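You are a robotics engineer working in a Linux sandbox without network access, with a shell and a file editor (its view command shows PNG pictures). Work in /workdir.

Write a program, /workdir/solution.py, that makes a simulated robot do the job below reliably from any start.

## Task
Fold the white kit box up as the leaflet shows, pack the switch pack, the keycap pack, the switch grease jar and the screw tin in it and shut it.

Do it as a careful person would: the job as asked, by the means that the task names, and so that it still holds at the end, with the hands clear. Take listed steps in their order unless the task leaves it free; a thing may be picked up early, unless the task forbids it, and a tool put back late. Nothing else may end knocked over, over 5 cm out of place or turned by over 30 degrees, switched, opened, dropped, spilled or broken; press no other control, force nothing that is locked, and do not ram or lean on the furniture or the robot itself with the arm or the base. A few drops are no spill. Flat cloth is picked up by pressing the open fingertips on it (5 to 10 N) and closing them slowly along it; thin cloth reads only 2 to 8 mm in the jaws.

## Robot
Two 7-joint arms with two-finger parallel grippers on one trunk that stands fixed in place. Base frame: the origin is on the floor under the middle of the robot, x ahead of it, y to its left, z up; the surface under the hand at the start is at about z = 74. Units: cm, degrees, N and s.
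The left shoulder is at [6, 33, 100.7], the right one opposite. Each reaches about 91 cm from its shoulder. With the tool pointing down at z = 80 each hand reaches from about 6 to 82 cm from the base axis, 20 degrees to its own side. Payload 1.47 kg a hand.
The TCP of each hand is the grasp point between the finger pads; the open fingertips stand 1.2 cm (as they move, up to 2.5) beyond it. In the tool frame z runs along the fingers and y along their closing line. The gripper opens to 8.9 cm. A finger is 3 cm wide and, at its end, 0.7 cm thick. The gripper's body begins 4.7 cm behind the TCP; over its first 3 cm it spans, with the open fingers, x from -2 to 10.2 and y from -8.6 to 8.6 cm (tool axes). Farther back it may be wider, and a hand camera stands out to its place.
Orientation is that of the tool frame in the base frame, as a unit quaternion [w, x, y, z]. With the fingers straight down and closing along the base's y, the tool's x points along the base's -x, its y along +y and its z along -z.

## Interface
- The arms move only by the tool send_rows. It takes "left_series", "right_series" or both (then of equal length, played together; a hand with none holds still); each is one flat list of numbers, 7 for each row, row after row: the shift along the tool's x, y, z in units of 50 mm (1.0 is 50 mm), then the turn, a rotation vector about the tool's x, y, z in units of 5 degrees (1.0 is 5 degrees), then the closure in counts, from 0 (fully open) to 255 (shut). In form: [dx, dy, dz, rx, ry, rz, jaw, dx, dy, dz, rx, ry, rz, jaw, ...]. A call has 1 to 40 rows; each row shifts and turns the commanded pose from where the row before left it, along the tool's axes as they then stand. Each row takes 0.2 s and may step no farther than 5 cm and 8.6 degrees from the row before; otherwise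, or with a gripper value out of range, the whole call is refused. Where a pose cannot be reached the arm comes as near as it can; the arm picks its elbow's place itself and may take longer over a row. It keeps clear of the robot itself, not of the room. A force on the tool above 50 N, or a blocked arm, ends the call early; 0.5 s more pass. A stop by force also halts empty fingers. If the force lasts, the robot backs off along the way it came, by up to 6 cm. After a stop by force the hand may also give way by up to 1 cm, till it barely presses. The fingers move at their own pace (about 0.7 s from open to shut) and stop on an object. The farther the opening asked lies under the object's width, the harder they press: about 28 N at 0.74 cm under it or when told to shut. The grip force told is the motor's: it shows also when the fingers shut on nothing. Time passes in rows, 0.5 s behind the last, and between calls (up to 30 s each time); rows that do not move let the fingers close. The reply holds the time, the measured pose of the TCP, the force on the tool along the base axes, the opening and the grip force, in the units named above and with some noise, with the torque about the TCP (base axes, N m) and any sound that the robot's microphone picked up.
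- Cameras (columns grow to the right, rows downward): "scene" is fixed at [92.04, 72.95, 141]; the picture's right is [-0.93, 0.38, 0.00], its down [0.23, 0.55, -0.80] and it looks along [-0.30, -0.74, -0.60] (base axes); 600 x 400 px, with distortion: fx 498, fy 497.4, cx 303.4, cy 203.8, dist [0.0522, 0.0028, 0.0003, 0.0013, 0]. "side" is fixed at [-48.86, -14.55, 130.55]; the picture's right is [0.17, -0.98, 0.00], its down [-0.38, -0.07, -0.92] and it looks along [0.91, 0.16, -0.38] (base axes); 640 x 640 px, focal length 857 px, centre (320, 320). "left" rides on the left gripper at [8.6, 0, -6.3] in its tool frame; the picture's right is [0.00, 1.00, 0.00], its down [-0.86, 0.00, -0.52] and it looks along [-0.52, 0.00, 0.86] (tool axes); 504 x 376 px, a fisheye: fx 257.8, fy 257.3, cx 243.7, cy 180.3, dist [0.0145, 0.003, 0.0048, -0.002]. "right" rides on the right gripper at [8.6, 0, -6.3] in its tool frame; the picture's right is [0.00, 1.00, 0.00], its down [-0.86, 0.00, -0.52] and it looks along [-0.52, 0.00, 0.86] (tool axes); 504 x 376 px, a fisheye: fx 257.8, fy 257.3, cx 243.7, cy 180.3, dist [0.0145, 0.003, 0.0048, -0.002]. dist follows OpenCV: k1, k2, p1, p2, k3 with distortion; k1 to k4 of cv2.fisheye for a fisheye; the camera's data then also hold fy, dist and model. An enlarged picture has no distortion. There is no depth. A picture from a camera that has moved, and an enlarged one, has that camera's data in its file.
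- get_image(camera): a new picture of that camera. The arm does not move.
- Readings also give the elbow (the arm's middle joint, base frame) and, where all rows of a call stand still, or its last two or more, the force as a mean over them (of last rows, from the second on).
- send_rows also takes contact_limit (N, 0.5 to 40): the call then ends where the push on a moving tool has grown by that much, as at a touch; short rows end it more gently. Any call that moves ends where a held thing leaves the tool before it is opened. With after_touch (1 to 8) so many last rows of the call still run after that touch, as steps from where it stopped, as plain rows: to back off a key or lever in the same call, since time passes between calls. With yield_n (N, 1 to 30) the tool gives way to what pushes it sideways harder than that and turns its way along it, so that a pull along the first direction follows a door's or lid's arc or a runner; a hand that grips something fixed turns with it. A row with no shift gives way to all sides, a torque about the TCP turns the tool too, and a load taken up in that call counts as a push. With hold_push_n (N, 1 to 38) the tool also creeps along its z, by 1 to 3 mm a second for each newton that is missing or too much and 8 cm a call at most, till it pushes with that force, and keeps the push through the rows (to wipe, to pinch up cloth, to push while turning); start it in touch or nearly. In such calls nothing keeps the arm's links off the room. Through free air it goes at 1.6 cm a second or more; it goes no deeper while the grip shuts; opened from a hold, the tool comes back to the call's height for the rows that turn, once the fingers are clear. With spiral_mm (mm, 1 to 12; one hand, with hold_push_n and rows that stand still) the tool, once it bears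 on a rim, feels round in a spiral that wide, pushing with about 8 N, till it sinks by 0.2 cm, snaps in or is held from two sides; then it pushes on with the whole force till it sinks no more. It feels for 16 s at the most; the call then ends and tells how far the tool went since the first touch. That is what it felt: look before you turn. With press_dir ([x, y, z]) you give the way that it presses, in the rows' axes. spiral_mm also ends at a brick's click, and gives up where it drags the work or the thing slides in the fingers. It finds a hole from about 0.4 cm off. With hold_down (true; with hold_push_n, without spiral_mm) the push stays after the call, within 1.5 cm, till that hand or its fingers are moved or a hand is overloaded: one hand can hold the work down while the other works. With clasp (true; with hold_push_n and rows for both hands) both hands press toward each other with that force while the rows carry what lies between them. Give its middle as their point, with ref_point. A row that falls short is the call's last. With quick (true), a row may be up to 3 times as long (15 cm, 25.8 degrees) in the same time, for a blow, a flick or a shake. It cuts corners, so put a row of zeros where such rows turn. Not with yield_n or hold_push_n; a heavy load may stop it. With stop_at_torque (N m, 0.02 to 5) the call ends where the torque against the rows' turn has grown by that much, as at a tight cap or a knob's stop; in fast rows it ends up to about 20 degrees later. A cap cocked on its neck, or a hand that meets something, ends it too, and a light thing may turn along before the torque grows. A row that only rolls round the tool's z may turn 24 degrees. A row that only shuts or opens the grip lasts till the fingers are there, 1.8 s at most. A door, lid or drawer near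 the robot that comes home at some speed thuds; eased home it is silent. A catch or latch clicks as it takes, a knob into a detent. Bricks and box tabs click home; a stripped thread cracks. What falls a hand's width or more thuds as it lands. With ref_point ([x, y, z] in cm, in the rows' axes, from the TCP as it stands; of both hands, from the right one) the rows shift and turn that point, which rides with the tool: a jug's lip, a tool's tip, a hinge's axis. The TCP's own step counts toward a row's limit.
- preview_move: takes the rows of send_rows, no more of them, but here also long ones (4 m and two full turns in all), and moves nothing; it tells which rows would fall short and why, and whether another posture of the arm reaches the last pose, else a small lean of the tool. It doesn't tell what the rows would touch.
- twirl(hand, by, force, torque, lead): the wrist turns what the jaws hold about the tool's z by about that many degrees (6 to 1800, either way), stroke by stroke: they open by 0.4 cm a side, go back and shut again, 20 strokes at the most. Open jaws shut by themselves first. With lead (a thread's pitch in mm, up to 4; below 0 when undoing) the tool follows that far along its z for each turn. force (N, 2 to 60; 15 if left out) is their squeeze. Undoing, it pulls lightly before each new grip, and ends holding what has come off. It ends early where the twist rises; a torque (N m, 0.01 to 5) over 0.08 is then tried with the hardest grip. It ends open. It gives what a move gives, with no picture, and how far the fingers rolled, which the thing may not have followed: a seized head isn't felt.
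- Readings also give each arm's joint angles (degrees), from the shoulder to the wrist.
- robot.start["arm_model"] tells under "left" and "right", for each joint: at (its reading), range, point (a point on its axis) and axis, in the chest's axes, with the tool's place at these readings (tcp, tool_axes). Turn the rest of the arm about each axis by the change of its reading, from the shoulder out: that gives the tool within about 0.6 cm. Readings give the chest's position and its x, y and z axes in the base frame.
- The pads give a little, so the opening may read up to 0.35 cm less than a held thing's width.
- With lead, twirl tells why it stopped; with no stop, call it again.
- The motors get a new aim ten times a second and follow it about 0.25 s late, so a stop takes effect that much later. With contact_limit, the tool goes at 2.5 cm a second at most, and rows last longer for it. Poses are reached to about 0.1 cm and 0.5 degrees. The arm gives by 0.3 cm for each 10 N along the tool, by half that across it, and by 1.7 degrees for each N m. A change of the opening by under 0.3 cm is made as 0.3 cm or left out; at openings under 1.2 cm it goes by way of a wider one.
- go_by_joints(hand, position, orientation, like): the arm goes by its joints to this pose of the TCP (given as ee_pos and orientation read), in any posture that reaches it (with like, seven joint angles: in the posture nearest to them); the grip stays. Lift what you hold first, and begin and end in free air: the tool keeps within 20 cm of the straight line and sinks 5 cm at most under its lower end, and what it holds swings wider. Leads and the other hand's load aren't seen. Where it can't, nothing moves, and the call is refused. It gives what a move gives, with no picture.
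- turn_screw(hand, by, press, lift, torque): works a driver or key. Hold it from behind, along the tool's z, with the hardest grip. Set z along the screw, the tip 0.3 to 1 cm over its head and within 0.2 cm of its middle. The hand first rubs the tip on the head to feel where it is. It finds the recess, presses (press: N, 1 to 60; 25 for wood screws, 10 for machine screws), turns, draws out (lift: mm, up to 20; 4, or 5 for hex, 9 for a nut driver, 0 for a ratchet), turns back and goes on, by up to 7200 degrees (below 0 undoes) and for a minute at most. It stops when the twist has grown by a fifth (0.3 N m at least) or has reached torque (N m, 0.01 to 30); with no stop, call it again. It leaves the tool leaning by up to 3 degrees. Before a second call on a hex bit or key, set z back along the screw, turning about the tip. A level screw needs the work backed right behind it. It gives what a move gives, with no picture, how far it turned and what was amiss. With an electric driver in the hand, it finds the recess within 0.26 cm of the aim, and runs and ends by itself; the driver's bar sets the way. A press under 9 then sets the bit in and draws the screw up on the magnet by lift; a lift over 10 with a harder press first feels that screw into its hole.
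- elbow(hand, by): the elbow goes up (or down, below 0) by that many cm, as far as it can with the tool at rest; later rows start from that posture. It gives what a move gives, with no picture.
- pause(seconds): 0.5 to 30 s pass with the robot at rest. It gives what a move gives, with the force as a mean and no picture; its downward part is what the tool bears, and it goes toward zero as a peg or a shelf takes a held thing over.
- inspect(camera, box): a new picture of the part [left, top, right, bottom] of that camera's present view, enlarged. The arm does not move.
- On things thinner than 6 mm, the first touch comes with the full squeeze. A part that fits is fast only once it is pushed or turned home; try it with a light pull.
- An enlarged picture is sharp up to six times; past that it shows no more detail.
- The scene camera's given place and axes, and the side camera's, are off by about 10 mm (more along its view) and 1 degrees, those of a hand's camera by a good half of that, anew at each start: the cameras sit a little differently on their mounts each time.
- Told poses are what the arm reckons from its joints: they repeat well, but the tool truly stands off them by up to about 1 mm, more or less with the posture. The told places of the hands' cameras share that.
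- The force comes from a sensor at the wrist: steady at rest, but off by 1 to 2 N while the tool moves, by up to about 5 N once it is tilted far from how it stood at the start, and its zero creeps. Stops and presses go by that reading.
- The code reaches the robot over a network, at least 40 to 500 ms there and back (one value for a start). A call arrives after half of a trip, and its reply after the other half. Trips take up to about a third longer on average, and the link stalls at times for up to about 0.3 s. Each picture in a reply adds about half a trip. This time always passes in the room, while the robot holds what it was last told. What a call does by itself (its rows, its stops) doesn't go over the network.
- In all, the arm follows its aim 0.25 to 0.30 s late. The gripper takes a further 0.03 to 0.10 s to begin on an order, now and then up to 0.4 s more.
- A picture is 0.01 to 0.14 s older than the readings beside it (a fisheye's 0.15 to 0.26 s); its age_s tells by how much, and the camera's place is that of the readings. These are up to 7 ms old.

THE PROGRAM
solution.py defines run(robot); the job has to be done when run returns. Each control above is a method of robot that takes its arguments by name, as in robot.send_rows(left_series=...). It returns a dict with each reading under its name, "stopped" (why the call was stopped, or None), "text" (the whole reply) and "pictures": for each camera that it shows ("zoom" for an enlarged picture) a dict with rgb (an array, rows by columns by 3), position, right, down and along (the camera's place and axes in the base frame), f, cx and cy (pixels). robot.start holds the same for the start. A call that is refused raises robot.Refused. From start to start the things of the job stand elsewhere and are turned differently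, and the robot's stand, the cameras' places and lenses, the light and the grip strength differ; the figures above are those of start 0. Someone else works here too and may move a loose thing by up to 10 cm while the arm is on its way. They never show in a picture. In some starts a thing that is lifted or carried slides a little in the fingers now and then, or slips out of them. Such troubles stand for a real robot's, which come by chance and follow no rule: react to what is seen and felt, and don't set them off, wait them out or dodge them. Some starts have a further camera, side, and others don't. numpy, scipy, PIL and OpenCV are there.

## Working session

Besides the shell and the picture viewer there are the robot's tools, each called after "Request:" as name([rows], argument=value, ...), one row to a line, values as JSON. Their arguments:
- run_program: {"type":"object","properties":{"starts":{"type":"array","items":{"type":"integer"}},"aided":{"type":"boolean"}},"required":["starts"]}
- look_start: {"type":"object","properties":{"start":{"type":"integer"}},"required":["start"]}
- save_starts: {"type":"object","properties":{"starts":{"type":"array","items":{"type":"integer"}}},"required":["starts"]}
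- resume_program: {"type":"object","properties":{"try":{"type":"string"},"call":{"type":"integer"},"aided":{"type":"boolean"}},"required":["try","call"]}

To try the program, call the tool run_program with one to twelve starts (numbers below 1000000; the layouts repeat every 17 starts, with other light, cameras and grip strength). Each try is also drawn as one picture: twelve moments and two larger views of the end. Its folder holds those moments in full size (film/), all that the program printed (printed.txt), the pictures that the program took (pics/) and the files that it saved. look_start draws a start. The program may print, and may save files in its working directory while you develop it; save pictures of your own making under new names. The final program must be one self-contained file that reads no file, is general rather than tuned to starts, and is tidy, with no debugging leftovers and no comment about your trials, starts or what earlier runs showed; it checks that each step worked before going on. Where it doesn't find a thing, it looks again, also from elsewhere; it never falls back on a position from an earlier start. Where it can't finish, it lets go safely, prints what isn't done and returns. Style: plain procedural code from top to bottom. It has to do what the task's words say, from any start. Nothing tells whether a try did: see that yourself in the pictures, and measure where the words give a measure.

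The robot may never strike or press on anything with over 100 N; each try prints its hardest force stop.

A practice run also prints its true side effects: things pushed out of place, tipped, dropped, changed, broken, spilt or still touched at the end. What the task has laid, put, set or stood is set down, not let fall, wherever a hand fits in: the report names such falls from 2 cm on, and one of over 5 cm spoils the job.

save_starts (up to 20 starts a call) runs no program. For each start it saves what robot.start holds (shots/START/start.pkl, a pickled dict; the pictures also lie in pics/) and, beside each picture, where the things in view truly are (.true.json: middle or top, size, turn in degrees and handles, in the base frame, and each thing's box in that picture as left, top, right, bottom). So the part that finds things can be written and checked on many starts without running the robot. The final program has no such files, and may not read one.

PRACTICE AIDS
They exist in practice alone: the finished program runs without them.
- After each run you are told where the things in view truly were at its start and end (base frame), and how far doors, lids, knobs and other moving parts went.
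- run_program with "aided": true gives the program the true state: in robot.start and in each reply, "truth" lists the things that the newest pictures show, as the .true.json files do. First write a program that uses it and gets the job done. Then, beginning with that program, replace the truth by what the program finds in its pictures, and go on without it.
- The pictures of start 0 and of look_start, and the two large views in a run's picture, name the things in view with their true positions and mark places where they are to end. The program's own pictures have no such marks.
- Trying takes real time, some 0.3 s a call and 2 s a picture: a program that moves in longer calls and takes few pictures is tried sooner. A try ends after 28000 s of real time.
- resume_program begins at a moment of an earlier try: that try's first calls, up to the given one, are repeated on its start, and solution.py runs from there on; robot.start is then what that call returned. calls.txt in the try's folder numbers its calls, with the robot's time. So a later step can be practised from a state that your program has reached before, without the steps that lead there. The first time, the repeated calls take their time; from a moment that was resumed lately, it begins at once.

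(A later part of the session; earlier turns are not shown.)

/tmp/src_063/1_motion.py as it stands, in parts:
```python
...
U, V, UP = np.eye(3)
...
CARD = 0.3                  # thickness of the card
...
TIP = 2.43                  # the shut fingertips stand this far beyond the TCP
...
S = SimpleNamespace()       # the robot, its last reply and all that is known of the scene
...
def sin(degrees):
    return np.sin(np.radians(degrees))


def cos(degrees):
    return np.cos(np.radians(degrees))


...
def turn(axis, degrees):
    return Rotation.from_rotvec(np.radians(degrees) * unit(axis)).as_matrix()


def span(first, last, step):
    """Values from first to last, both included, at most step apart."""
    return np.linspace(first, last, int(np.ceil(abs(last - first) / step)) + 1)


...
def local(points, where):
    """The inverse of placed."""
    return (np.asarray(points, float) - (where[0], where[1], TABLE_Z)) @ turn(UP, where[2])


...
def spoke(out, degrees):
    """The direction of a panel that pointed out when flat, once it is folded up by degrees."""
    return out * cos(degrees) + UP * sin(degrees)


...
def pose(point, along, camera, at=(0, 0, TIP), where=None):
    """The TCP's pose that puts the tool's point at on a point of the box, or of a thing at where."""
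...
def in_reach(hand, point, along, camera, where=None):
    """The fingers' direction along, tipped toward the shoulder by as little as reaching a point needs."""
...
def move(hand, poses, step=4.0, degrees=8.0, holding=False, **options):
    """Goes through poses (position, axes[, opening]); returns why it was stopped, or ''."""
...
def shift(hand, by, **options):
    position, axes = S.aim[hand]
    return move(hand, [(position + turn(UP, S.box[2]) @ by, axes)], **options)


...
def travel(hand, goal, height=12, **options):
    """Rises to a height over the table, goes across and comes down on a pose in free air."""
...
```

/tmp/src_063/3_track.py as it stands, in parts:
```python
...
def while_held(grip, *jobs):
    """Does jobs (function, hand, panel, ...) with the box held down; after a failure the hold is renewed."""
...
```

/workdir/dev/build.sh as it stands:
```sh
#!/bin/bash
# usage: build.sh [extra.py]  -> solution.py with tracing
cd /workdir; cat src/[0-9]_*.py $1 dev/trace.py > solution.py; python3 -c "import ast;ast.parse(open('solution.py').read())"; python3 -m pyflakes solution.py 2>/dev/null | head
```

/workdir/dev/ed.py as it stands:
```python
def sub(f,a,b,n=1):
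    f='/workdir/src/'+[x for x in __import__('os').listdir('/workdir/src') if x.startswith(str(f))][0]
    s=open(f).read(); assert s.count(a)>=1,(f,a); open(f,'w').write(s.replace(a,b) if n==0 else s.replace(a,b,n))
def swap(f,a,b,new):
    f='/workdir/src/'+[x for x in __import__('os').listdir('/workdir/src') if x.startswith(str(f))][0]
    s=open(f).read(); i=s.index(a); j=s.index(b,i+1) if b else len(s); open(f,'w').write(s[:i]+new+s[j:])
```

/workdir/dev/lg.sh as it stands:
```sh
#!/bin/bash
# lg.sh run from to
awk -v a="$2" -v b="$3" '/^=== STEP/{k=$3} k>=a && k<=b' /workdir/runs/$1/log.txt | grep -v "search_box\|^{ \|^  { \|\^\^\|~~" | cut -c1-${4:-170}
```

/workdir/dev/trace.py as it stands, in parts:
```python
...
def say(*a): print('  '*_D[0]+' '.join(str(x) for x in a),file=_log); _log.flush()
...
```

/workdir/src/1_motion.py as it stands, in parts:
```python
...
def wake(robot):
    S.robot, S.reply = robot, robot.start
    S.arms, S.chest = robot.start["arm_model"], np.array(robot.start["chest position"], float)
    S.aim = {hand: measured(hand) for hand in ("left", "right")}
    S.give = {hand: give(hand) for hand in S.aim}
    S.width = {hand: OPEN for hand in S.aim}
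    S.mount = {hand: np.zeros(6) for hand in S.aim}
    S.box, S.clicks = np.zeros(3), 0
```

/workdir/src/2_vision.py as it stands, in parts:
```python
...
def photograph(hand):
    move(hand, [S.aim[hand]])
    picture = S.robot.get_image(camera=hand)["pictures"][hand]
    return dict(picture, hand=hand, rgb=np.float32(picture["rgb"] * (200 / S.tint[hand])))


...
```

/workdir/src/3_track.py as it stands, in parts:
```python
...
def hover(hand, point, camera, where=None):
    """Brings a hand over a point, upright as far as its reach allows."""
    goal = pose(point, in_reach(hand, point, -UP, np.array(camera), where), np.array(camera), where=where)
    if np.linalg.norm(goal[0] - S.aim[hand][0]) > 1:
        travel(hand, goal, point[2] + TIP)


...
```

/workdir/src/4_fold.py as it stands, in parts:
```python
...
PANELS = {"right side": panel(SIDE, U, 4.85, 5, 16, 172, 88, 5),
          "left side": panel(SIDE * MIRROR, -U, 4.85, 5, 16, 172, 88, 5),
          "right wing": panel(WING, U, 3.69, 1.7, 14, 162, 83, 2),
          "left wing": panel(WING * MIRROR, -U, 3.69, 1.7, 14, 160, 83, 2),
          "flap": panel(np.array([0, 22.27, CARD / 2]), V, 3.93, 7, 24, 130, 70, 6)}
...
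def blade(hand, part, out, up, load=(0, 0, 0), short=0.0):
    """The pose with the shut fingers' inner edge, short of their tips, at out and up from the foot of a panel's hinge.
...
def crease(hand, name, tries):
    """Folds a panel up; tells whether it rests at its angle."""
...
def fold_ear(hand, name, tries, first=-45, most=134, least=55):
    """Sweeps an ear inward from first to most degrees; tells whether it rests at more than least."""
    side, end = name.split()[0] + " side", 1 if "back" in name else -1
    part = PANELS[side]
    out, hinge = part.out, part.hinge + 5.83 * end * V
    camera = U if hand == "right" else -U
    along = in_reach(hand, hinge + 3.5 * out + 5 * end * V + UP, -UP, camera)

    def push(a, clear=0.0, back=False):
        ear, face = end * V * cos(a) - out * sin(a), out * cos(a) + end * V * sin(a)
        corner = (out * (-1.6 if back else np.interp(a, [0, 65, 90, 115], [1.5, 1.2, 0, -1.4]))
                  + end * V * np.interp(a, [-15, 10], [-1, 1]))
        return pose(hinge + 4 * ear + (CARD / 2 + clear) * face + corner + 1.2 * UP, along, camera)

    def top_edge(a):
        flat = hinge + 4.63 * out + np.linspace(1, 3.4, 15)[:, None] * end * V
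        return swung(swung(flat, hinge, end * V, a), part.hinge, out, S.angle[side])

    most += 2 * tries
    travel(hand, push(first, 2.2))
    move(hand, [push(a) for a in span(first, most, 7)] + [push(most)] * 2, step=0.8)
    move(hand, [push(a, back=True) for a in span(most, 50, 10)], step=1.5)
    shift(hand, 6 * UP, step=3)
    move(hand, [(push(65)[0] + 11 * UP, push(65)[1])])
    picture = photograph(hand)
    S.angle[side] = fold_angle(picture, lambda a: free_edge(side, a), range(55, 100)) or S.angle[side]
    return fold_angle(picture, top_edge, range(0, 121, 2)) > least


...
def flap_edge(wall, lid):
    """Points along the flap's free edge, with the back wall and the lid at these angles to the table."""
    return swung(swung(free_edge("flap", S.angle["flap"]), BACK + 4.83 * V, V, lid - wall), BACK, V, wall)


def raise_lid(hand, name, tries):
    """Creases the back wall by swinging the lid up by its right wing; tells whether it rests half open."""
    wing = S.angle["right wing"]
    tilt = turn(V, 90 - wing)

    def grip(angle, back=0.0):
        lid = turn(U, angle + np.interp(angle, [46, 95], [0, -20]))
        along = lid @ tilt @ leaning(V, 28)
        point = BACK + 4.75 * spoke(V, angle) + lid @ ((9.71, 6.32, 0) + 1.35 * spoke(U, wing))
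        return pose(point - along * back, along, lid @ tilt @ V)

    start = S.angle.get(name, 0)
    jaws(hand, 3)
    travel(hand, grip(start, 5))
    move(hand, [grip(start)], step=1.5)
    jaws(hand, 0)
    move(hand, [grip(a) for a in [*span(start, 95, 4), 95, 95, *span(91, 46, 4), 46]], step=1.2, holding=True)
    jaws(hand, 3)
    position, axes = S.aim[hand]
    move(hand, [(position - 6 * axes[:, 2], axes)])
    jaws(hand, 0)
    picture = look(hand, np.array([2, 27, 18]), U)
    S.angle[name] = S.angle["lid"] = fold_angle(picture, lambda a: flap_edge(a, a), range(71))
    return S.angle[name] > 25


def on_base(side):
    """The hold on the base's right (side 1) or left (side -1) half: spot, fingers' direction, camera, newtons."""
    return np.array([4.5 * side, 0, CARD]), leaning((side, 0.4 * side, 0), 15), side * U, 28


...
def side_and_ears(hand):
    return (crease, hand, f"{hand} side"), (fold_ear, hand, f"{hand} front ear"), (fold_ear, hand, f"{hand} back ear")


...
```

View /workdir/dev/m.png

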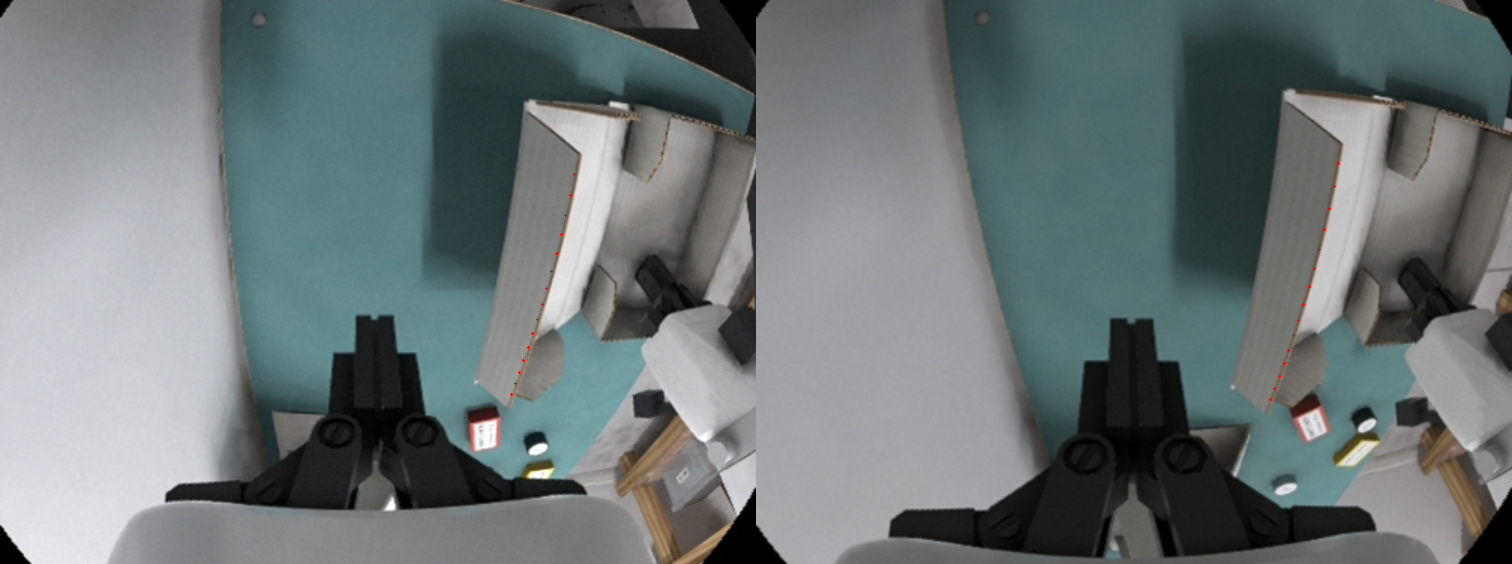

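```bash
cd /workdir; cat > /tmp/ed2.py <<'E'
exec(open('/workdir/dev/ed.py').read())
swap(4,'    def push(a, clear=0.0, back=False):','    def top_edge(a):','''    def push(a, aside=None, clear=0.0):
        # Up to square the finger slides outward, which keeps the ear's foot from catching in the base's crease.
        aside = np.interp(a, [10, 50, 100, 120], [1.5, -0.7, 0.3, -1.4]) if aside is None else aside
        ear, face = end * V * cos(a) - out * sin(a), out * cos(a) + end * V * sin(a)
        corner = aside * out + end * V * np.interp(a, [-15, 10], [-1, 1])
        return pose(hinge + 4 * ear + (CARD / 2 + clear) * face + corner + 1.2 * UP, along, camera)

''')
swap(4,'    travel(hand, push(first, 2.2))','    picture = photograph(hand)\n    S.angle[side]','''    travel(hand, push(first, clear=2.2))
    if move(hand, [push(a) for a in span(first, most, 7)] + [push(most)] * 2, step=0.8, contact_limit=6):
        shift(hand, 1.2 * out, step=0.3)
        move(hand, [push(a) for a in span(105, most, 7)] + [push(most)] * 2, step=0.8, contact_limit=6)
    move(hand, [push(a, np.interp(a, [85, 110], [-1.2, -1.6])) for a in span(most, 50, 10)], step=1.5)
    shift(hand, 6 * UP, step=3)
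    position, axes = push(65, 1.2)
    move(hand, [(position + 11 * UP, axes)])
''')
sub(4,"lambda a: flap_edge(a, a), range(71))","lambda a: flap_edge(a, a), span(0, 60, 0.25))")
sub(3,'''    """Brings a hand over a point, upright as far as its reach allows."""
    goal = pose(point, in_reach(hand, point, -UP, np.array(camera), where), np.array(camera), where=where)
    if np.linalg.norm(goal[0] - S.aim[hand][0]) > 1:
        travel(hand, goal, point[2] + TIP)
''','''    """Brings a hand over a point, upright as far as its reach allows, and clear of the wall behind the table."""
    position, axes = pose(point, in_reach(hand, point, -UP, np.array(camera), where), np.array(camera), where=where)
    position -= turn(UP, S.table[2]) @ V * max(0, local(position, S.table)[1] - (S.depth - 11))
    if np.linalg.norm(position - S.aim[hand][0]) > 1:
        travel(hand, (position, axes), point[2] + TIP)
''')
sub(1,"    S.box, S.clicks = np.zeros(3), 0","    S.box, S.table, S.depth, S.clicks = np.zeros(3), np.zeros(3), np.inf, 0")
E
python3 /tmp/ed2.py; cat > /tmp/p.py <<'E'
def overbend(hand, part):
    out, length = part.out, part.length
    drop = length * sin(22) - 0.4
    lowest = length * sin(62) - drop
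    def over(a):
        radius = min(length - 0.9, lowest + (a - 90) / 40)
        return blade(hand, part, radius * cos(a) + 0.15 * sin(a), 0.15 + radius * sin(a) - 0.15 * cos(a), spoke(out, a - 90) * part.moment / radius)
    move(hand, [blade(hand, part, length + 0.9, 0.4)], step=1.5)
    move(hand, [blade(hand, part, length * cos(a) + 0.15 * sin(a), length * sin(a), out * 1.6 * part.moment / length, drop) for a in range(22, 63, 5)]+[over(90)], step=0.6)
    x=round(S.robot.start['truth'][0]['centre'][0]) if 0 else int(round(_T['white kit box']['centre'][0]))
    mode={57:'rep',43:'hold',41:'part',45:'hold2'}.get(x,'rep'); say('MODE',mode)
    for k in range(5 if mode=='rep' else 3):
        move(hand,[over(a) for a in span(90,140,5)]+[over(140)],step=.6)
        if mode=='hold': S.reply=S.robot.pause(seconds=5); move(hand,[over(140)])
        if mode=='hold2': S.reply=S.robot.pause(seconds=20); move(hand,[over(140)])
        if mode=='part': move(hand,[over(a) for a in [130,120,110,120,130,140,140]*3],step=.8)
        move(hand, [over(a) for a in span(140, 95, 10)] + [blade(hand, part, length * cos(75) + 1, lowest)]*2, step=1.5)
PANELS['right side'].rest=60
def probe():
    while_held(on_base(-1), *side_and_ears("right"))
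STEPS=['set_out','probe']
TRACE=dict(hold=0,crease=0,prise=0,overbend=2,fold_ear=2,discover_box=0,unfold_arm=0)
E
dev/build.sh /tmp/p.py
```

```text
(no output)
```

Request:
run_program(starts=[1,13,6,4], aided=true)

```text
start 1: the program ran to its end; ended at 149 s after 72 calls; force stops 0; side effects: none; picture: runs/065_start1/film.png
truly, at the start (base frame, cm): white kit box middle [57.2, -13.8, 74.1], turned -135.0 degrees; switch pack middle [80.0, 8.3, 74.9], turned -21.0 degrees; white kit box inside top [57.3, -13.9, 74.3], turned -135.0 degrees; keycap pack middle [66.4, 7.5, 74.8], turned 141.0 degrees; switch grease jar middle [86.8, 14.8, 75.0], turned -174.0 degrees; screw tin middle [75.9, -1.9, 74.8], turned -38.0 degrees; white kit box right front ear middle [42.1, -16.5, 74.1], turned to -0.0 degrees (shut 90.0, open 0.0); white kit box right side middle [48.3, -22.7, 74.1], turned to 0.0 degrees (shut 90.0, open 0.0); white kit box front wall middle [51.1, -7.7, 74.1], turned to -0.0 degrees (shut 90.0, open 0.0); white kit box wall top middle [49.2, -5.8, 74.1], turned to -0.0 degrees (shut 90.0, open 0.0); white kit box right back ear middle [54.3, -28.7, 74.1], turned to 0.0 degrees (shut 90.0, open 0.0); white kit box inner wall middle [47.3, -3.9, 74.1], turned to -0.0 degrees (shut 90.0, open 0.0); white kit box back wall middle [63.2, -19.9, 74.1], turned to -0.0 degrees (shut 90.0, open 0.0); white kit box right lid wing middle [61.0, -33.9, 74.1], turned to 0.0 degrees (shut 90.0, open 0.0); white kit box left front ear middle [59.9, 1.3, 74.1], turned to -0.0 degrees (shut 90.0, open 0.0); white kit box lid middle [68.9, -25.6, 74.1], turned to -0.0 degrees (shut 90.0, open 0.0)
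truly, at the end (base frame, cm): white kit box middle [57.2, -13.8, 74.1], turned -135.0 degrees; switch pack middle [80.0, 8.3, 74.9], turned -21.0 degrees; white kit box inside top [57.3, -13.9, 74.3], turned -135.0 degrees; keycap pack middle [66.4, 7.5, 74.8], turned 141.0 degrees; switch grease jar middle [86.8, 14.8, 75.0], turned -174.0 degrees; screw tin middle [75.9, -1.9, 74.8], turned -38.0 degrees; white kit box left side middle [66.1, -4.9, 74.2], turned to 0.1 degrees (shut 90.0, open 0.0); white kit box front wall middle [51.1, -7.7, 74.2], turned to 0.0 degrees (shut 90.0, open 0.0); white kit box back wall middle [63.2, -19.8, 74.2], turned to 0.1 degrees (shut 90.0, open 0.0); white kit box left back ear middle [72.1, -11.0, 74.2], turned to 0.1 degrees (shut 90.0, open 0.0); white kit box left front ear middle [59.9, 1.3, 74.2], turned to 0.0 degrees (shut 90.0, open 0.0); white kit box wall top middle [49.2, -5.7, 74.2], turned to -0.0 degrees (shut 90.0, open 0.0); white kit box right front ear middle [46.6, -14.5, 77.1], turned to 67.2 degrees (shut 90.0, open 0.0); white kit box right back ear middle [56.2, -24.4, 77.0], turned to 66.8 degrees (shut 90.0, open 0.0); white kit box inner wall middle [47.3, -3.8, 74.2], turned to -0.0 degrees (shut 90.0, open 0.0); white kit box right side middle [49.6, -21.3, 76.5], turned to 77.9 degrees (shut 90.0, open 0.0)
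truly, parts that move: white kit box right front ear turns from 90 (shut) to 0 (open) degrees: -0 at the start, -6.1 to 129.7 on the way, 67.2 at the end; white kit box right side turns from 90 (shut) to 0 (open) degrees: 0 at the start, 0 to 137.9 on the way, 77.9 at the end; white kit box front wall turns from 90 (shut) to 0 (open) degrees: -0 at the start, -0 to -0 on the way, 0 at the end; white kit box wall top turns from 90 (shut) to 0 (open) degrees: -0 at the start, -0 to -0 on the way, -0 at the end; white kit box right back ear turns from 90 (shut) to 0 (open) degrees: 0 at the start, -6.1 to 129.7 on the way, 66.8 at the end; white kit box inner wall turns from 90 (shut) to 0 (open) degrees: -0 at the start, -0 to -0 on the way, -0 at the end; white kit box back wall turns from 90 (shut) to 0 (open) degrees: -0 at the start, -0 to 0.1 on the way, 0.1 at the end; white kit box right lid wing turns from 90 (shut) to 0 (open) degrees: 0 at the start, 0 to 0 on the way, -0 at the end

start 13: the program ran to its end; ended at 161 s after 76 calls; force stops 0; side effects: none; picture: runs/065_start13/film.png
truly, at the start (base frame, cm): white kit box middle [43.1, -17.9, 74.1], turned -80.0 degrees; switch pack middle [36.7, 7.1, 74.9], turned 129.0 degrees; white kit box inside top [43.3, -17.9, 74.3], turned -80.0 degrees; keycap pack middle [46.4, 5.8, 74.8], turned -97.0 degrees; switch grease jar middle [53.8, 22.8, 75.0], turned 82.0 degrees; screw tin middle [53.0, 5.3, 74.8], turned 20.0 degrees; white kit box front wall middle [34.6, -19.5, 74.1], turned to -0.0 degrees (shut 90.0, open 0.0); kit box leaflet middle [68.5, 20.9, 87.3], turned -89.0 degrees; white kit box wall top middle [32.0, -19.9, 74.1], turned to -0.0 degrees (shut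 90.0, open 0.0); white kit box right side middle [45.4, -30.3, 74.1], turned to 0.0 degrees (shut 90.0, open 0.0); white kit box back wall middle [51.5, -16.3, 74.1], turned to -0.0 degrees (shut 90.0, open 0.0); white kit box inner wall middle [29.3, -20.4, 74.1], turned to -0.0 degrees (shut 90.0, open 0.0); white kit box right front ear middle [36.8, -31.8, 74.1], turned to -0.0 degrees (shut 90.0, open 0.0); white kit box right back ear middle [53.7, -28.7, 74.1], turned to 0.0 degrees (shut 90.0, open 0.0); white kit box left side middle [40.8, -5.5, 74.1], turned to 0.0 degrees (shut 90.0, open 0.0); white kit box left front ear middle [32.2, -7.1, 74.1], turned to -0.0 degrees (shut 90.0, open 0.0)
truly, at the end (base frame, cm): white kit box middle [43.1, -17.8, 74.1], turned -80.0 degrees; switch pack middle [36.7, 7.1, 74.9], turned 129.0 degrees; white kit box inside top [43.2, -17.8, 74.3], turned -80.0 degrees; keycap pack middle [46.4, 5.8, 74.8], turned -97.0 degrees; switch grease jar middle [53.8, 22.8, 75.0], turned 82.0 degrees; screw tin middle [53.0, 5.3, 74.8], turned 20.0 degrees; white kit box left side middle [40.8, -5.4, 74.2], turned to 0.1 degrees (shut 90.0, open 0.0); white kit box front wall middle [34.6, -19.4, 74.2], turned to 0.0 degrees (shut 90.0, open 0.0); white kit box back wall middle [51.5, -16.2, 74.2], turned to 0.1 degrees (shut 90.0, open 0.0); white kit box left back ear middle [49.2, -3.9, 74.2], turned to 0.1 degrees (shut 90.0, open 0.0); white kit box left front ear middle [32.2, -7.0, 74.2], turned to 0.0 degrees (shut 90.0, open 0.0); white kit box wall top middle [31.9, -19.9, 74.2], turned to -0.0 degrees (shut 90.0, open 0.0); white kit box right front ear middle [37.7, -26.8, 76.9], turned to 67.8 degrees (shut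 90.0, open 0.0); white kit box right back ear middle [51.3, -24.5, 76.9], turned to 66.0 degrees (shut 90.0, open 0.0); white kit box inner wall middle [29.3, -20.3, 74.2], turned to -0.0 degrees (shut 90.0, open 0.0); white kit box right side middle [45.0, -28.2, 76.5], turned to 81.0 degrees (shut 90.0, open 0.0)
truly, parts that move: white kit box front wall turns from 90 (shut) to 0 (open) degrees: -0 at the start, -0 to -0 on the way, 0 at the end; white kit box wall top turns from 90 (shut) to 0 (open) degrees: -0 at the start, -0 to -0 on the way, -0 at the end; white kit box right side turns from 90 (shut) to 0 (open) degrees: 0 at the start, 0 to 141 on the way, 81 at the end; white kit box back wall turns from 90 (shut) to 0 (open) degrees: -0 at the start, -0 to 0.1 on the way, 0.1 at the end; white kit box inner wall turns from 90 (shut) to 0 (open) degrees: -0 at the start, -0 to -0 on the way, -0 at the end; white kit box right front ear turns from 90 (shut) to 0 (open) degrees: -0 at the start, -13.6 to 131 on the way, 67.8 at the end; white kit box right back ear turns from 90 (shut) to 0 (open) degrees: 0 at the start, -13.6 to 127.4 on the way, 66 at the end; white kit box left side turns from 90 (shut) to 0 (open) degrees: 0 at the start, 0 to 0.1 on the way, 0.1 at the end

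start 6: the program ran to its end; ended at 263 s after 104 calls; force stops 0; side effects: none; picture: runs/065_start6/film.png
truly, at the start (base frame, cm): white kit box middle [41.3, -9.1, 74.1], turned -146.0 degrees; switch pack middle [59.9, 1.9, 74.9], turned -106.0 degrees; white kit box inside top [41.4, -9.3, 74.3], turned -146.0 degrees; keycap pack middle [59.5, 16.7, 74.8], turned -156.0 degrees; switch grease jar middle [55.4, 9.7, 75.0], turned -143.0 degrees; screw tin middle [71.2, 14.5, 74.8], turned -84.0 degrees; white kit box back wall middle [46.1, -16.2, 74.1], turned to -0.0 degrees (shut 90.0, open 0.0); white kit box right back ear middle [35.7, -23.2, 74.1], turned to 0.0 degrees (shut 90.0, open 0.0); white kit box right lid wing middle [41.3, -29.5, 74.1], turned to 0.0 degrees (shut 90.0, open 0.0); white kit box lid middle [50.6, -22.9, 74.1], turned to -0.0 degrees (shut 90.0, open 0.0); white kit box right side middle [30.9, -16.2, 74.1], turned to 0.0 degrees (shut 90.0, open 0.0); white kit box left front ear middle [46.8, 5.2, 74.1], turned to -0.0 degrees (shut 90.0, open 0.0); white kit box lid flap middle [54.9, -29.2, 74.1], turned to 0.0 degrees (shut 90.0, open 0.0); white kit box left back ear middle [56.5, -9.1, 74.1], turned to 0.0 degrees (shut 90.0, open 0.0); white kit box front wall middle [36.5, -2.0, 74.1], turned to -0.0 degrees (shut 90.0, open 0.0); white kit box left lid wing middle [60.3, -16.7, 74.1], turned to 0.0 degrees (shut 90.0, open 0.0)
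truly, at the end (base frame, cm): white kit box middle [41.3, -9.0, 74.1], turned -146.0 degrees; switch pack middle [59.9, 1.9, 74.9], turned -106.0 degrees; white kit box inside top [41.4, -9.2, 74.3], turned -146.0 degrees; keycap pack middle [59.5, 16.7, 74.8], turned -156.0 degrees; switch grease jar middle [55.4, 9.7, 75.0], turned -143.0 degrees; screw tin middle [71.2, 14.5, 74.8], turned -84.0 degrees; white kit box left side middle [51.7, -2.0, 74.2], turned to 0.2 degrees (shut 90.0, open 0.0); white kit box front wall middle [36.5, -2.0, 74.2], turned to 0.0 degrees (shut 90.0, open 0.0); white kit box back wall middle [46.1, -16.1, 74.2], turned to 0.1 degrees (shut 90.0, open 0.0); white kit box left back ear middle [56.5, -9.0, 74.2], turned to 0.1 degrees (shut 90.0, open 0.0); white kit box left front ear middle [46.8, 5.2, 74.2], turned to 0.0 degrees (shut 90.0, open 0.0); white kit box wall top middle [34.9, 0.3, 74.2], turned to -0.0 degrees (shut 90.0, open 0.0); white kit box right front ear middle [30.9, -7.7, 77.0], turned to 67.2 degrees (shut 90.0, open 0.0); white kit box right back ear middle [38.5, -19.3, 76.9], turned to 65.7 degrees (shut 90.0, open 0.0); white kit box inner wall middle [33.4, 2.5, 74.1], turned to -0.0 degrees (shut 90.0, open 0.0); white kit box right side middle [32.6, -15.0, 76.5], turned to 80.3 degrees (shut 90.0, open 0.0)
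truly, parts that move: white kit box back wall turns from 90 (shut) to 0 (open) degrees: -0 at the start, -0 to 0.1 on the way, 0.1 at the end; white kit box right back ear turns from 90 (shut) to 0 (open) degrees: 0 at the start, -9.8 to 125.7 on the way, 65.7 at the end; white kit box right lid wing turns from 90 (shut) to 0 (open) degrees: 0 at the start, 0 to 0 on the way, -0 at the end; white kit box lid turns from 90 (shut) to 0 (open) degrees: -0 at the start, -0.1 to -0 on the way, -0.1 at the end; white kit box right side turns from 90 (shut) to 0 (open) degrees: 0 at the start, -0.1 to 139.8 on the way, 80.3 at the end; white kit box left front ear turns from 90 (shut) to 0 (open) degrees: -0 at the start, -0 to -0 on the way, 0 at the end; white kit box lid flap turns from 90 (shut) to 0 (open) degrees: 0 at the start, 0 to 0 on the way, 0 at the end; white kit box left back ear turns from 90 (shut) to 0 (open) degrees: 0 at the start, 0 to 0.1 on the way, 0.1 at the end

start 4: the program ran to its end; ended at 285 s after 111 calls; force stops 0; side effects: none; picture: runs/065_start4/film.png
truly, at the start (base frame, cm): white kit box middle [44.7, -11.1, 74.1], turned -138.0 degrees; switch pack middle [62.7, 4.8, 74.9], turned -118.0 degrees; white kit box inside top [44.8, -11.2, 74.3], turned -138.0 degrees; keycap pack middle [63.4, 23.6, 74.8], turned 49.0 degrees; switch grease jar middle [59.2, 13.8, 75.0], turned 123.0 degrees; screw tin middle [69.0, 16.3, 74.8], turned -104.0 degrees; white kit box back wall middle [50.4, -17.5, 74.1], turned to -0.0 degrees (shut 90.0, open 0.0); white kit box right back ear middle [41.0, -25.8, 74.1], turned to 0.0 degrees (shut 90.0, open 0.0); white kit box lid middle [55.8, -23.4, 74.1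], turned to -0.0 degrees (shut 90.0, open 0.0); white kit box right side middle [35.3, -19.5, 74.1], turned to 0.0 degrees (shut 90.0, open 0.0); white kit box right lid wing middle [47.5, -31.3, 74.1], turned to 0.0 degrees (shut 90.0, open 0.0); white kit box front wall middle [38.9, -4.7, 74.1], turned to -0.0 degrees (shut 90.0, open 0.0); white kit box lid flap middle [60.9, -29.1, 74.1], turned to 0.0 degrees (shut 90.0, open 0.0); white kit box left back ear middle [59.7, -9.0, 74.1], turned to 0.0 degrees (shut 90.0, open 0.0); white kit box right front ear middle [29.5, -13.0, 74.1], turned to -0.0 degrees (shut 90.0, open 0.0); white kit box left lid wing middle [64.5, -16.0, 74.1], turned to 0.0 degrees (shut 90.0, open 0.0)
truly, at the end (base frame, cm): white kit box middle [44.7, -11.0, 74.1], turned -138.0 degrees; switch pack middle [62.7, 4.8, 74.9], turned -118.0 degrees; white kit box inside top [44.8, -11.1, 74.3], turned -138.0 degrees; keycap pack middle [63.4, 23.6, 74.8], turned 49.0 degrees; switch grease jar middle [59.2, 13.8, 75.0], turned 123.0 degrees; screw tin middle [69.0, 16.3, 74.8], turned -104.0 degrees; white kit box left side middle [54.1, -2.6, 74.2], turned to 0.2 degrees (shut 90.0, open 0.0); white kit box front wall middle [39.0, -4.6, 74.2], turned to 0.0 degrees (shut 90.0, open 0.0); white kit box back wall middle [50.4, -17.4, 74.2], turned to 0.1 degrees (shut 90.0, open 0.0); white kit box left front ear middle [48.2, 3.9, 74.2], turned to 0.0 degrees (shut 90.0, open 0.0); white kit box left back ear middle [59.7, -8.9, 74.2], turned to 0.2 degrees (shut 90.0, open 0.0); white kit box wall top middle [37.1, -2.6, 74.2], turned to -0.0 degrees (shut 90.0, open 0.0); white kit box right front ear middle [34.2, -11.1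, 77.0], turned to 67.3 degrees (shut 90.0, open 0.0); white kit box right back ear middle [43.3, -21.5, 76.9], turned to 67.9 degrees (shut 90.0, open 0.0); white kit box inner wall middle [35.3, -0.6, 74.2], turned to -0.0 degrees (shut 90.0, open 0.0); white kit box right side middle [36.9, -18.0, 76.5], turned to 80.4 degrees (shut 90.0, open 0.0)
truly, parts that move: white kit box back wall turns from 90 (shut) to 0 (open) degrees: -0 at the start, -0 to 0.1 on the way, 0.1 at the end; white kit box right back ear turns from 90 (shut) to 0 (open) degrees: 0 at the start, -9.3 to 130.5 on the way, 67.9 at the end; white kit box lid turns from 90 (shut) to 0 (open) degrees: -0 at the start, -0.1 to -0 on the way, -0.1 at the end; white kit box right side turns from 90 (shut) to 0 (open) degrees: 0 at the start, 0 to 139 on the way, 80.4 at the end; white kit box right lid wing turns from 90 (shut) to 0 (open) degrees: 0 at the start, 0 to 0 on the way, -0 at the end; white kit box front wall turns from 90 (shut) to 0 (open) degrees: -0 at the start, -0 to -0 on the way, 0 at the end; white kit box lid flap turns from 90 (shut) to 0 (open) degrees: 0 at the start, 0 to 0 on the way, 0 at the end; white kit box left back ear turns from 90 (shut) to 0 (open) degrees: 0 at the start, 0 to 0.2 on the way, 0.2 at the end
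```

```bash
cd /workdir; for s in 1 13 6 4; do echo "## $s"; dev/lg.sh 065_start$s 1 1 130 | grep -v "^ *fit\| r [12] tip .* 1[0-9]\.\|bear\|unfold\|r 2 tip" | sed 's/w 0.0 //; s/tip //'; done
```

```text
## 1
=== STEP 1 probe call 21 t 31.0
} hold left 28 ->  call 33 t 55.5 
  } prise right 0 -> True call 40 t 72.8 rs=21
    . 41 r 1 [17.37 -0.02  0.37] F [-0.21  0.21  0.1 ] rs=21
    . 42 r 15 [11.61  0.03  3.1 ] F [3.68 0.71 1.3 ] rs=92
    MODE rep
    . 43 r 12 [ 8.93 -0.06  2.72] F [6.65 0.29 3.4 ] rbe=-6 rfe=-6 rs=138
    . 44 r 9 [13.89  0.02  2.85] F [-0.21  0.07  0.1 ] rbe=-1 rfe=-1 rs=71
    . 45 r 16 [ 8.79 -0.06  2.83] F [5.16 0.07 4.1 ] rbe=-6 rfe=-6 rs=138
    . 46 r 9 [13.95  0.04  2.79] F [-0.14  0.14  0.1 ] rbe=-1 rfe=-1 rs=75
    . 47 r 16 [ 8.83 -0.07  2.79] F [ 5.3  -0.77  3.9 ] rbe=-6 rfe=-6 rs=138
    . 48 r 9 [13.94  0.    2.86] F [-0.07  0.07 -0.1 ] rbe=-1 rfe=-1 rs=78
    . 49 r 16 [ 8.79 -0.07  2.79] F [ 5.16 -0.07  3.9 ] rbe=-6 rfe=-6 rs=138
    . 50 r 9 [14.01  0.02  2.83] F [ 0.07  0.07 -0.1 ] rbe=-1 rfe=-1 rs=79
    . 51 r 16 [ 8.81 -0.07  2.81] F [ 4.95 -0.84  3.5 ] rbe=-5 rfe=-5 rs=137
    . 52 r 9 [13.99 -0.04  2.85] F [-0.28  0.14 -0.1 ] rbe=-1 rfe=-1 rs=80
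  } overbend right ->  call 52 t 107.3 rbe=-1 rfe=-1 rs=80
  angle 55 81 | rbe=-1 rfe=-1 rs=80
} crease right right side 0 -> True call 55 t 110.3 rbe=-1 rfe=-1 rs=80
  . 56 r 11 [16.18 -5.95  1.27] F [0.07 0.21 0.1 ] rbe=-1 rfe=-1 rs=80
  . 57 r 1 [16.18 -5.95  1.29] F [0.14 0.14 0.1 ] rbe=-1 rfe=-1 rs=80
  . 58 r 36 [ 5.76 -4.16  1.38] F [-0.49 -0.21  0.3 ] rbe=-1 rfe=130 rs=79
  . 59 r 10 [ 6.07 -9.55  1.37] F [-0.21  0.21  0.  ] rbe~-1 rfe=68 rs=77
  angle 63 79 | rbe~-1 rfe=67 rs=77
  angle 63 66 | rbe~-1 rfe=67 rs=77
} fold_ear right right front ear 0 -> True call 63 t 128.0 rbe~-1 rfe=67 rs=77
  . 64 r 13 [16.22  6.02  1.3 ] F [-0.07  0.07  0.1 ] rbe=-1 rfe=67 rs=77
  . 65 r 36 [5.76 4.12 1.41] F [-0.57  0.28  0.2 ] rbe=130 rfe=67 rs=80
  . 66 r 10 [5.99 9.51 1.36] F [ 0.   -0.14 -0.1 ] rbe=67 rfe~67 rs=78
  angle 70 79 | rbe=67 rfe=67 rs=78
  angle 70 68 | rbe=67 rfe=67 rs=78
} fold_ear right right back ear 0 -> True call 70 t 145.3 rbe=67 rfe=67 rs=78
END {'calls': 72, 'pics': 10} t 149.4 real 308 rbe=67 rfe=67 rs=78
## 13
=== STEP 1 probe call 20 t 28.8
} hold left 28 ->  call 34 t 57.9 
  } prise right 0 -> True call 41 t 75.5 rs=22
    . 42 r 1 [17.44  0.09  0.38] F [ 0.08 -0.12  0.2 ] rs=22
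    . 43 r 15 [11.63  0.12  3.01] F [ 3.97  1.09 -0.5 ] rs=95
    MODE hold
    . 44 r 12 [8.84 0.02 2.82] F [ 7.38 -0.25  4.1 ] rbe=-8 rfe=-8 rs=139
    . 46 r 1 [8.77 0.06 2.8 ] F [6.51 0.01 3.2 ] rbe=-11 rfe=-11 rs=140
    . 47 r 9 [13.91  0.1   2.82] F [-0.02 -0.1  -0.3 ] rbe=-1 rfe=-1 rs=82
    . 48 r 16 [8.79 0.04 2.77] F [ 6.67 -1.85  4.8 ] rbe=-10 rfe=-10 rs=140
    . 50 r 1 [8.74 0.04 2.72] F [ 5.94 -1.41  4.4 ] rbe=-14 rfe=-14 rs=141
    . 51 r 9 [13.89  0.04  2.78] F [ 0.04 -0.31  0.2 ] rbe=-1 rfe=-1 rs=84
    . 52 r 16 [8.84 0.04 2.75] F [ 7.4  -0.67  4.  ] rbe=-9 rfe=-9 rs=140
    . 54 r 1 [8.79 0.04 2.71] F [ 6.54 -0.4   3.7 ] rbe=-12 rfe=-12 rs=140
    . 55 r 9 [13.87  0.05  2.79] F [-0.02 -0.1   0.6 ] rbe=-1 rfe=-1 rs=84
  } overbend right ->  call 55 t 117.4 rbe=-1 rfe=-1 rs=84
  angle 58 85 | rbe=-1 rfe=-1 rs=84
} crease right right side 0 -> True call 58 t 119.8 rbe=-1 rfe=-1 rs=84
  . 59 r 11 [16.12 -5.95  1.29] F [-0.18  0.13  0.3 ] rbe=-1 rfe=-1 rs=84
  . 60 r 1 [16.13 -5.95  1.31] F [-0.18  0.13  0.5 ] rbe=-1 rfe=-1 rs=84
  . 61 r 36 [ 5.74 -4.1   1.36] F [-0.62 -0.6   0.5 ] rbe=-1 rfe=131 rs=83
  . 62 r 10 [ 5.99 -9.53  1.31] F [-0.28  0.15  0.2 ] rbe~-1 rfe=69 rs=81
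  angle 66 83 | rbe~-1 rfe=68 rs=81
  angle 66 66 | rbe~-1 rfe=68 rs=81
} fold_ear right right front ear 0 -> True call 66 t 138.0 rbe~-1 rfe=68 rs=81
  . 67 r 13 [16.2   6.01  1.34] F [-0.31 -0.55  0.1 ] rbe=-1 rfe=68 rs=81
  . 68 r 36 [5.74 4.17 1.4 ] F [-0.09  0.63  0.2 ] rbe=127 rfe=68 rs=83
  . 69 r 10 [5.95 9.47 1.38] F [-0.09 -0.49  0.5 ] rbe=66 rfe~68 rs=81
  angle 73 82 | rbe=66 rfe=68 rs=81
  angle 73 68 | rbe=66 rfe=68 rs=81
} fold_ear right right back ear 0 -> True call 73 t 156.2 rbe=66 rfe=68 rs=81
END {'calls': 76, 'pics': 10} t 161.3 real 333 rbe=66 rfe=68 rs=81
## 6
=== STEP 1 probe call 21 t 44.7
} hold left 28 ->  call 33 t 70.4 
  } prise right 0 -> False call 43 t 110.3 
  angle 46 0 | 
} crease right right side 0 -> False call 46 t 112.9 
} hold left 28 ->  call 57 t 130.8 
  } prise right 1 -> True call 67 t 155.8 rs=20
    . 68 r 1 [17.34 -0.03  0.91] F [-0.5  -0.38 -1.1 ] rs=20
    . 69 r 14 [11.43 -0.03  3.31] F [ 1.96 -0.85  0.1 ] rs=98
    MODE part
    . 70 r 12 [ 8.78 -0.    2.87] F [6.   0.62 4.  ] rbe=-9 rfe=-9 rs=139
    . 71 r 21 [8.81 0.02 2.9 ] F [6.19 0.73 3.2 ] rbe=-8 rfe=-8 rs=139
    . 72 r 9 [13.84 -0.    3.25] F [ 0.13 -0.33 -1.  ] rbe=-1 rfe=-1 rs=77
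    . 73 r 15 [ 8.75 -0.04  2.87] F [6.55 0.01 4.  ] rbe=-10 rfe=-10 rs=140
    . 74 r 21 [ 8.82 -0.04  2.86] F [ 7.09 -1.33  3.3 ] rbe=-9 rfe=-9 rs=139
    . 75 r 9 [13.88  0.01  3.28] F [-0.25 -0.19 -0.8 ] rbe=-1 rfe=-1 rs=81
    . 76 r 15 [ 8.71 -0.03  2.92] F [ 5.88 -0.26  4.5 ] rbe=-9 rfe=-9 rs=140
    . 77 r 21 [8.79 0.   2.91] F [ 5.66 -0.23  3.6 ] rbe=-8 rfe=-8 rs=139
    . 78 r 9 [13.86  0.07  3.28] F [-0.39 -0.22 -1.  ] rbe=-1 rfe=-1 rs=82
  } overbend right ->  call 78 t 193.4 rbe=-1 rfe=-1 rs=82
  angle 81 82 | rbe=-1 rfe=-1 rs=82
} crease right right side 1 -> True call 81 t 196.1 rbe=-1 rfe=-1 rs=82
  . 82 r 11 [16.22 -6.    1.36] F [-0.17 -0.25 -0.4 ] rbe=-1 rfe=-1 rs=82
  . 83 r 5 [16.2  -5.9  19.55] F [-0.14 -0.03 -0.2 ] rbe~-1 rfe=-1 rs=82
  . 85 r 11 [16.21 -5.98  1.34] F [ 0.06  0.08 -0.3 ] rbe=-1 rfe=-1 rs=82
  . 86 r 36 [ 5.71 -4.26  1.44] F [-0.47 -0.16 -0.1 ] rbe=-1 rfe=129 rs=81
  . 87 r 10 [ 5.96 -9.57  1.45] F [-0.25  0.17 -0.3 ] rbe~-1 rfe=69 rs=79
  angle 91 80 | rbe~-1 rfe=67 rs=79
  angle 91 66 | rbe~-1 rfe=67 rs=79
} fold_ear right right front ear 0 -> True call 91 t 226.3 rbe~-1 rfe=67 rs=79
  . 92 r 13 [16.08  5.92  1.34] F [-0.03 -0.22  0.1 ] rbe=-1 rfe=67 rs=79
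  . 93 r 5 [16.03  5.97 19.53] F [ 0.   0.  -0.6] rbe~-1 rfe=67 rs=79
  . 95 r 11 [16.08  5.88  1.39] F [ 0.22 -0.03 -0.1 ] rbe=-1 rfe=67 rs=79
  . 96 r 1 [16.07  6.03  1.42] F [-0.08  0.06 -0.2 ] rbe=-1 rfe=67 rs=79
  . 97 r 36 [5.74 4.27 1.34] F [-0.35  0.73 -0.1 ] rbe=126 rfe=67 rs=81
  . 98 r 10 [5.96 9.57 1.35] F [ 0.41 -0.28 -0.3 ] rbe=66 rfe~67 rs=80
  angle 102 81 | rbe=66 rfe=67 rs=80
  angle 102 68 | rbe=66 rfe=67 rs=80
} fold_ear right right back ear 0 -> True call 102 t 258.4 rbe=66 rfe=67 rs=80
END {'calls': 104, 'pics': 13} t 262.8 real 591 rbe=66 rfe=67 rs=80
## 4
=== STEP 1 probe call 27 t 44.0
} hold left 28 ->  call 39 t 69.6 
  } prise right 0 -> False call 48 t 93.6 
  angle 51 0 | 
} crease right right side 0 -> False call 51 t 96.2 
} hold left 28 ->  call 61 t 113.5 
  } prise right 1 -> True call 71 t 138.5 rs=21
    . 72 r 1 [17.29  0.07  0.82] F [-0.07  0.07  0.3 ] rs=21
    . 73 r 14 [11.54  0.09  3.24] F [3.34 1.15 0.3 ] rs=95
    MODE hold2
    . 74 r 12 [8.81 0.   2.85] F [ 5.91 -0.78  4.6 ] rbe=-7 rfe=-7 rs=139
    . 76 r 1 [ 8.77 -0.    2.84] F [ 4.82 -0.06  3.9 ] rbe=-9 rfe=-9 rs=139
    . 77 r 9 [13.92  0.05  3.13] F [-0.13 -0.29  0.5 ] rbe=-1 rfe=-1 rs=83
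    . 78 r 15 [ 8.83 -0.01  2.88] F [4.66 0.22 4.4 ] rbe=-6 rfe=-6 rs=138
    . 80 r 1 [ 8.79 -0.01  2.85] F [4.39 0.06 3.7 ] rbe=-8 rfe=-8 rs=138
    . 81 r 9 [13.96 -0.03  3.1 ] F [ 0.09 -0.35  0.3 ] rbe=-1 rfe=-1 rs=83
    . 82 r 15 [ 8.84 -0.09  2.88] F [ 5.21 -0.96  3.9 ] rbe=-6 rfe=-6 rs=138
    . 84 r 1 [ 8.8  -0.08  2.86] F [ 4.63 -0.7   3.4 ] rbe=-8 rfe=-8 rs=138
    . 85 r 9 [14.   -0.02  3.16] F [ 0.3  -0.27  0.2 ] rbe=-1 rfe=-1 rs=83
  } overbend right ->  call 85 t 226.9 rbe=-1 rfe=-1 rs=83
  angle 88 84 | rbe=-1 rfe=-1 rs=83
} crease right right side 1 -> True call 88 t 230.2 rbe=-1 rfe=-1 rs=83
  . 89 r 11 [16.26 -5.98  1.39] F [ 0.15 -0.13  0.5 ] rbe=-1 rfe=-1 rs=83
  . 90 r 5 [16.35 -5.91 19.51] F [0.28 0.01 0.2 ] rbe~-1 rfe=-1 rs=83
  . 92 r 11 [16.16 -6.    1.31] F [ 0.23 -0.34  0.4 ] rbe=-1 rfe=-1 rs=83
  . 93 r 36 [ 5.7  -4.19  1.4 ] F [-0.18 -0.65  0.6 ] rbe=-1 rfe=129 rs=82
  . 94 r 10 [ 5.92 -9.53  1.39] F [ 0.43 -0.12  0.1 ] rbe~-1 rfe=68 rs=80
  angle 98 82 | rbe~-1 rfe=67 rs=80
  angle 98 68 | rbe~-1 rfe=67 rs=80
} fold_ear right right front ear 0 -> True call 98 t 254.3 rbe~-1 rfe=67 rs=80
  . 99 r 13 [16.11  5.95  1.27] F [ 0.57 -0.11  0.5 ] rbe=-1 rfe=67 rs=80
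  . 100 r 5 [16.05  5.95 19.58] F [ 0.65 -0.18  0.1 ] rbe~-1 rfe=67 rs=80
  . 102 r 11 [16.15  6.01  1.35] F [ 0.22 -0.2   0.2 ] rbe=-1 rfe=67 rs=80
  . 103 r 36 [5.84 4.09 1.38] F [-0.15  0.13  0.4 ] rbe=130 rfe=67 rs=82
  . 104 r 10 [6.09 9.53 1.4 ] F [ 0.36 -0.2   0.2 ] rbe=68 rfe~67 rs=80
  angle 108 81 | rbe=68 rfe=67 rs=80
  angle 108 70 | rbe=68 rfe=67 rs=80
} fold_ear right right back ear 0 -> True call 108 t 279.2 rbe=68 rfe=67 rs=80
END {'calls': 111, 'pics': 13} t 285.1 real 627 rbe=68 rfe=67 rs=80
```

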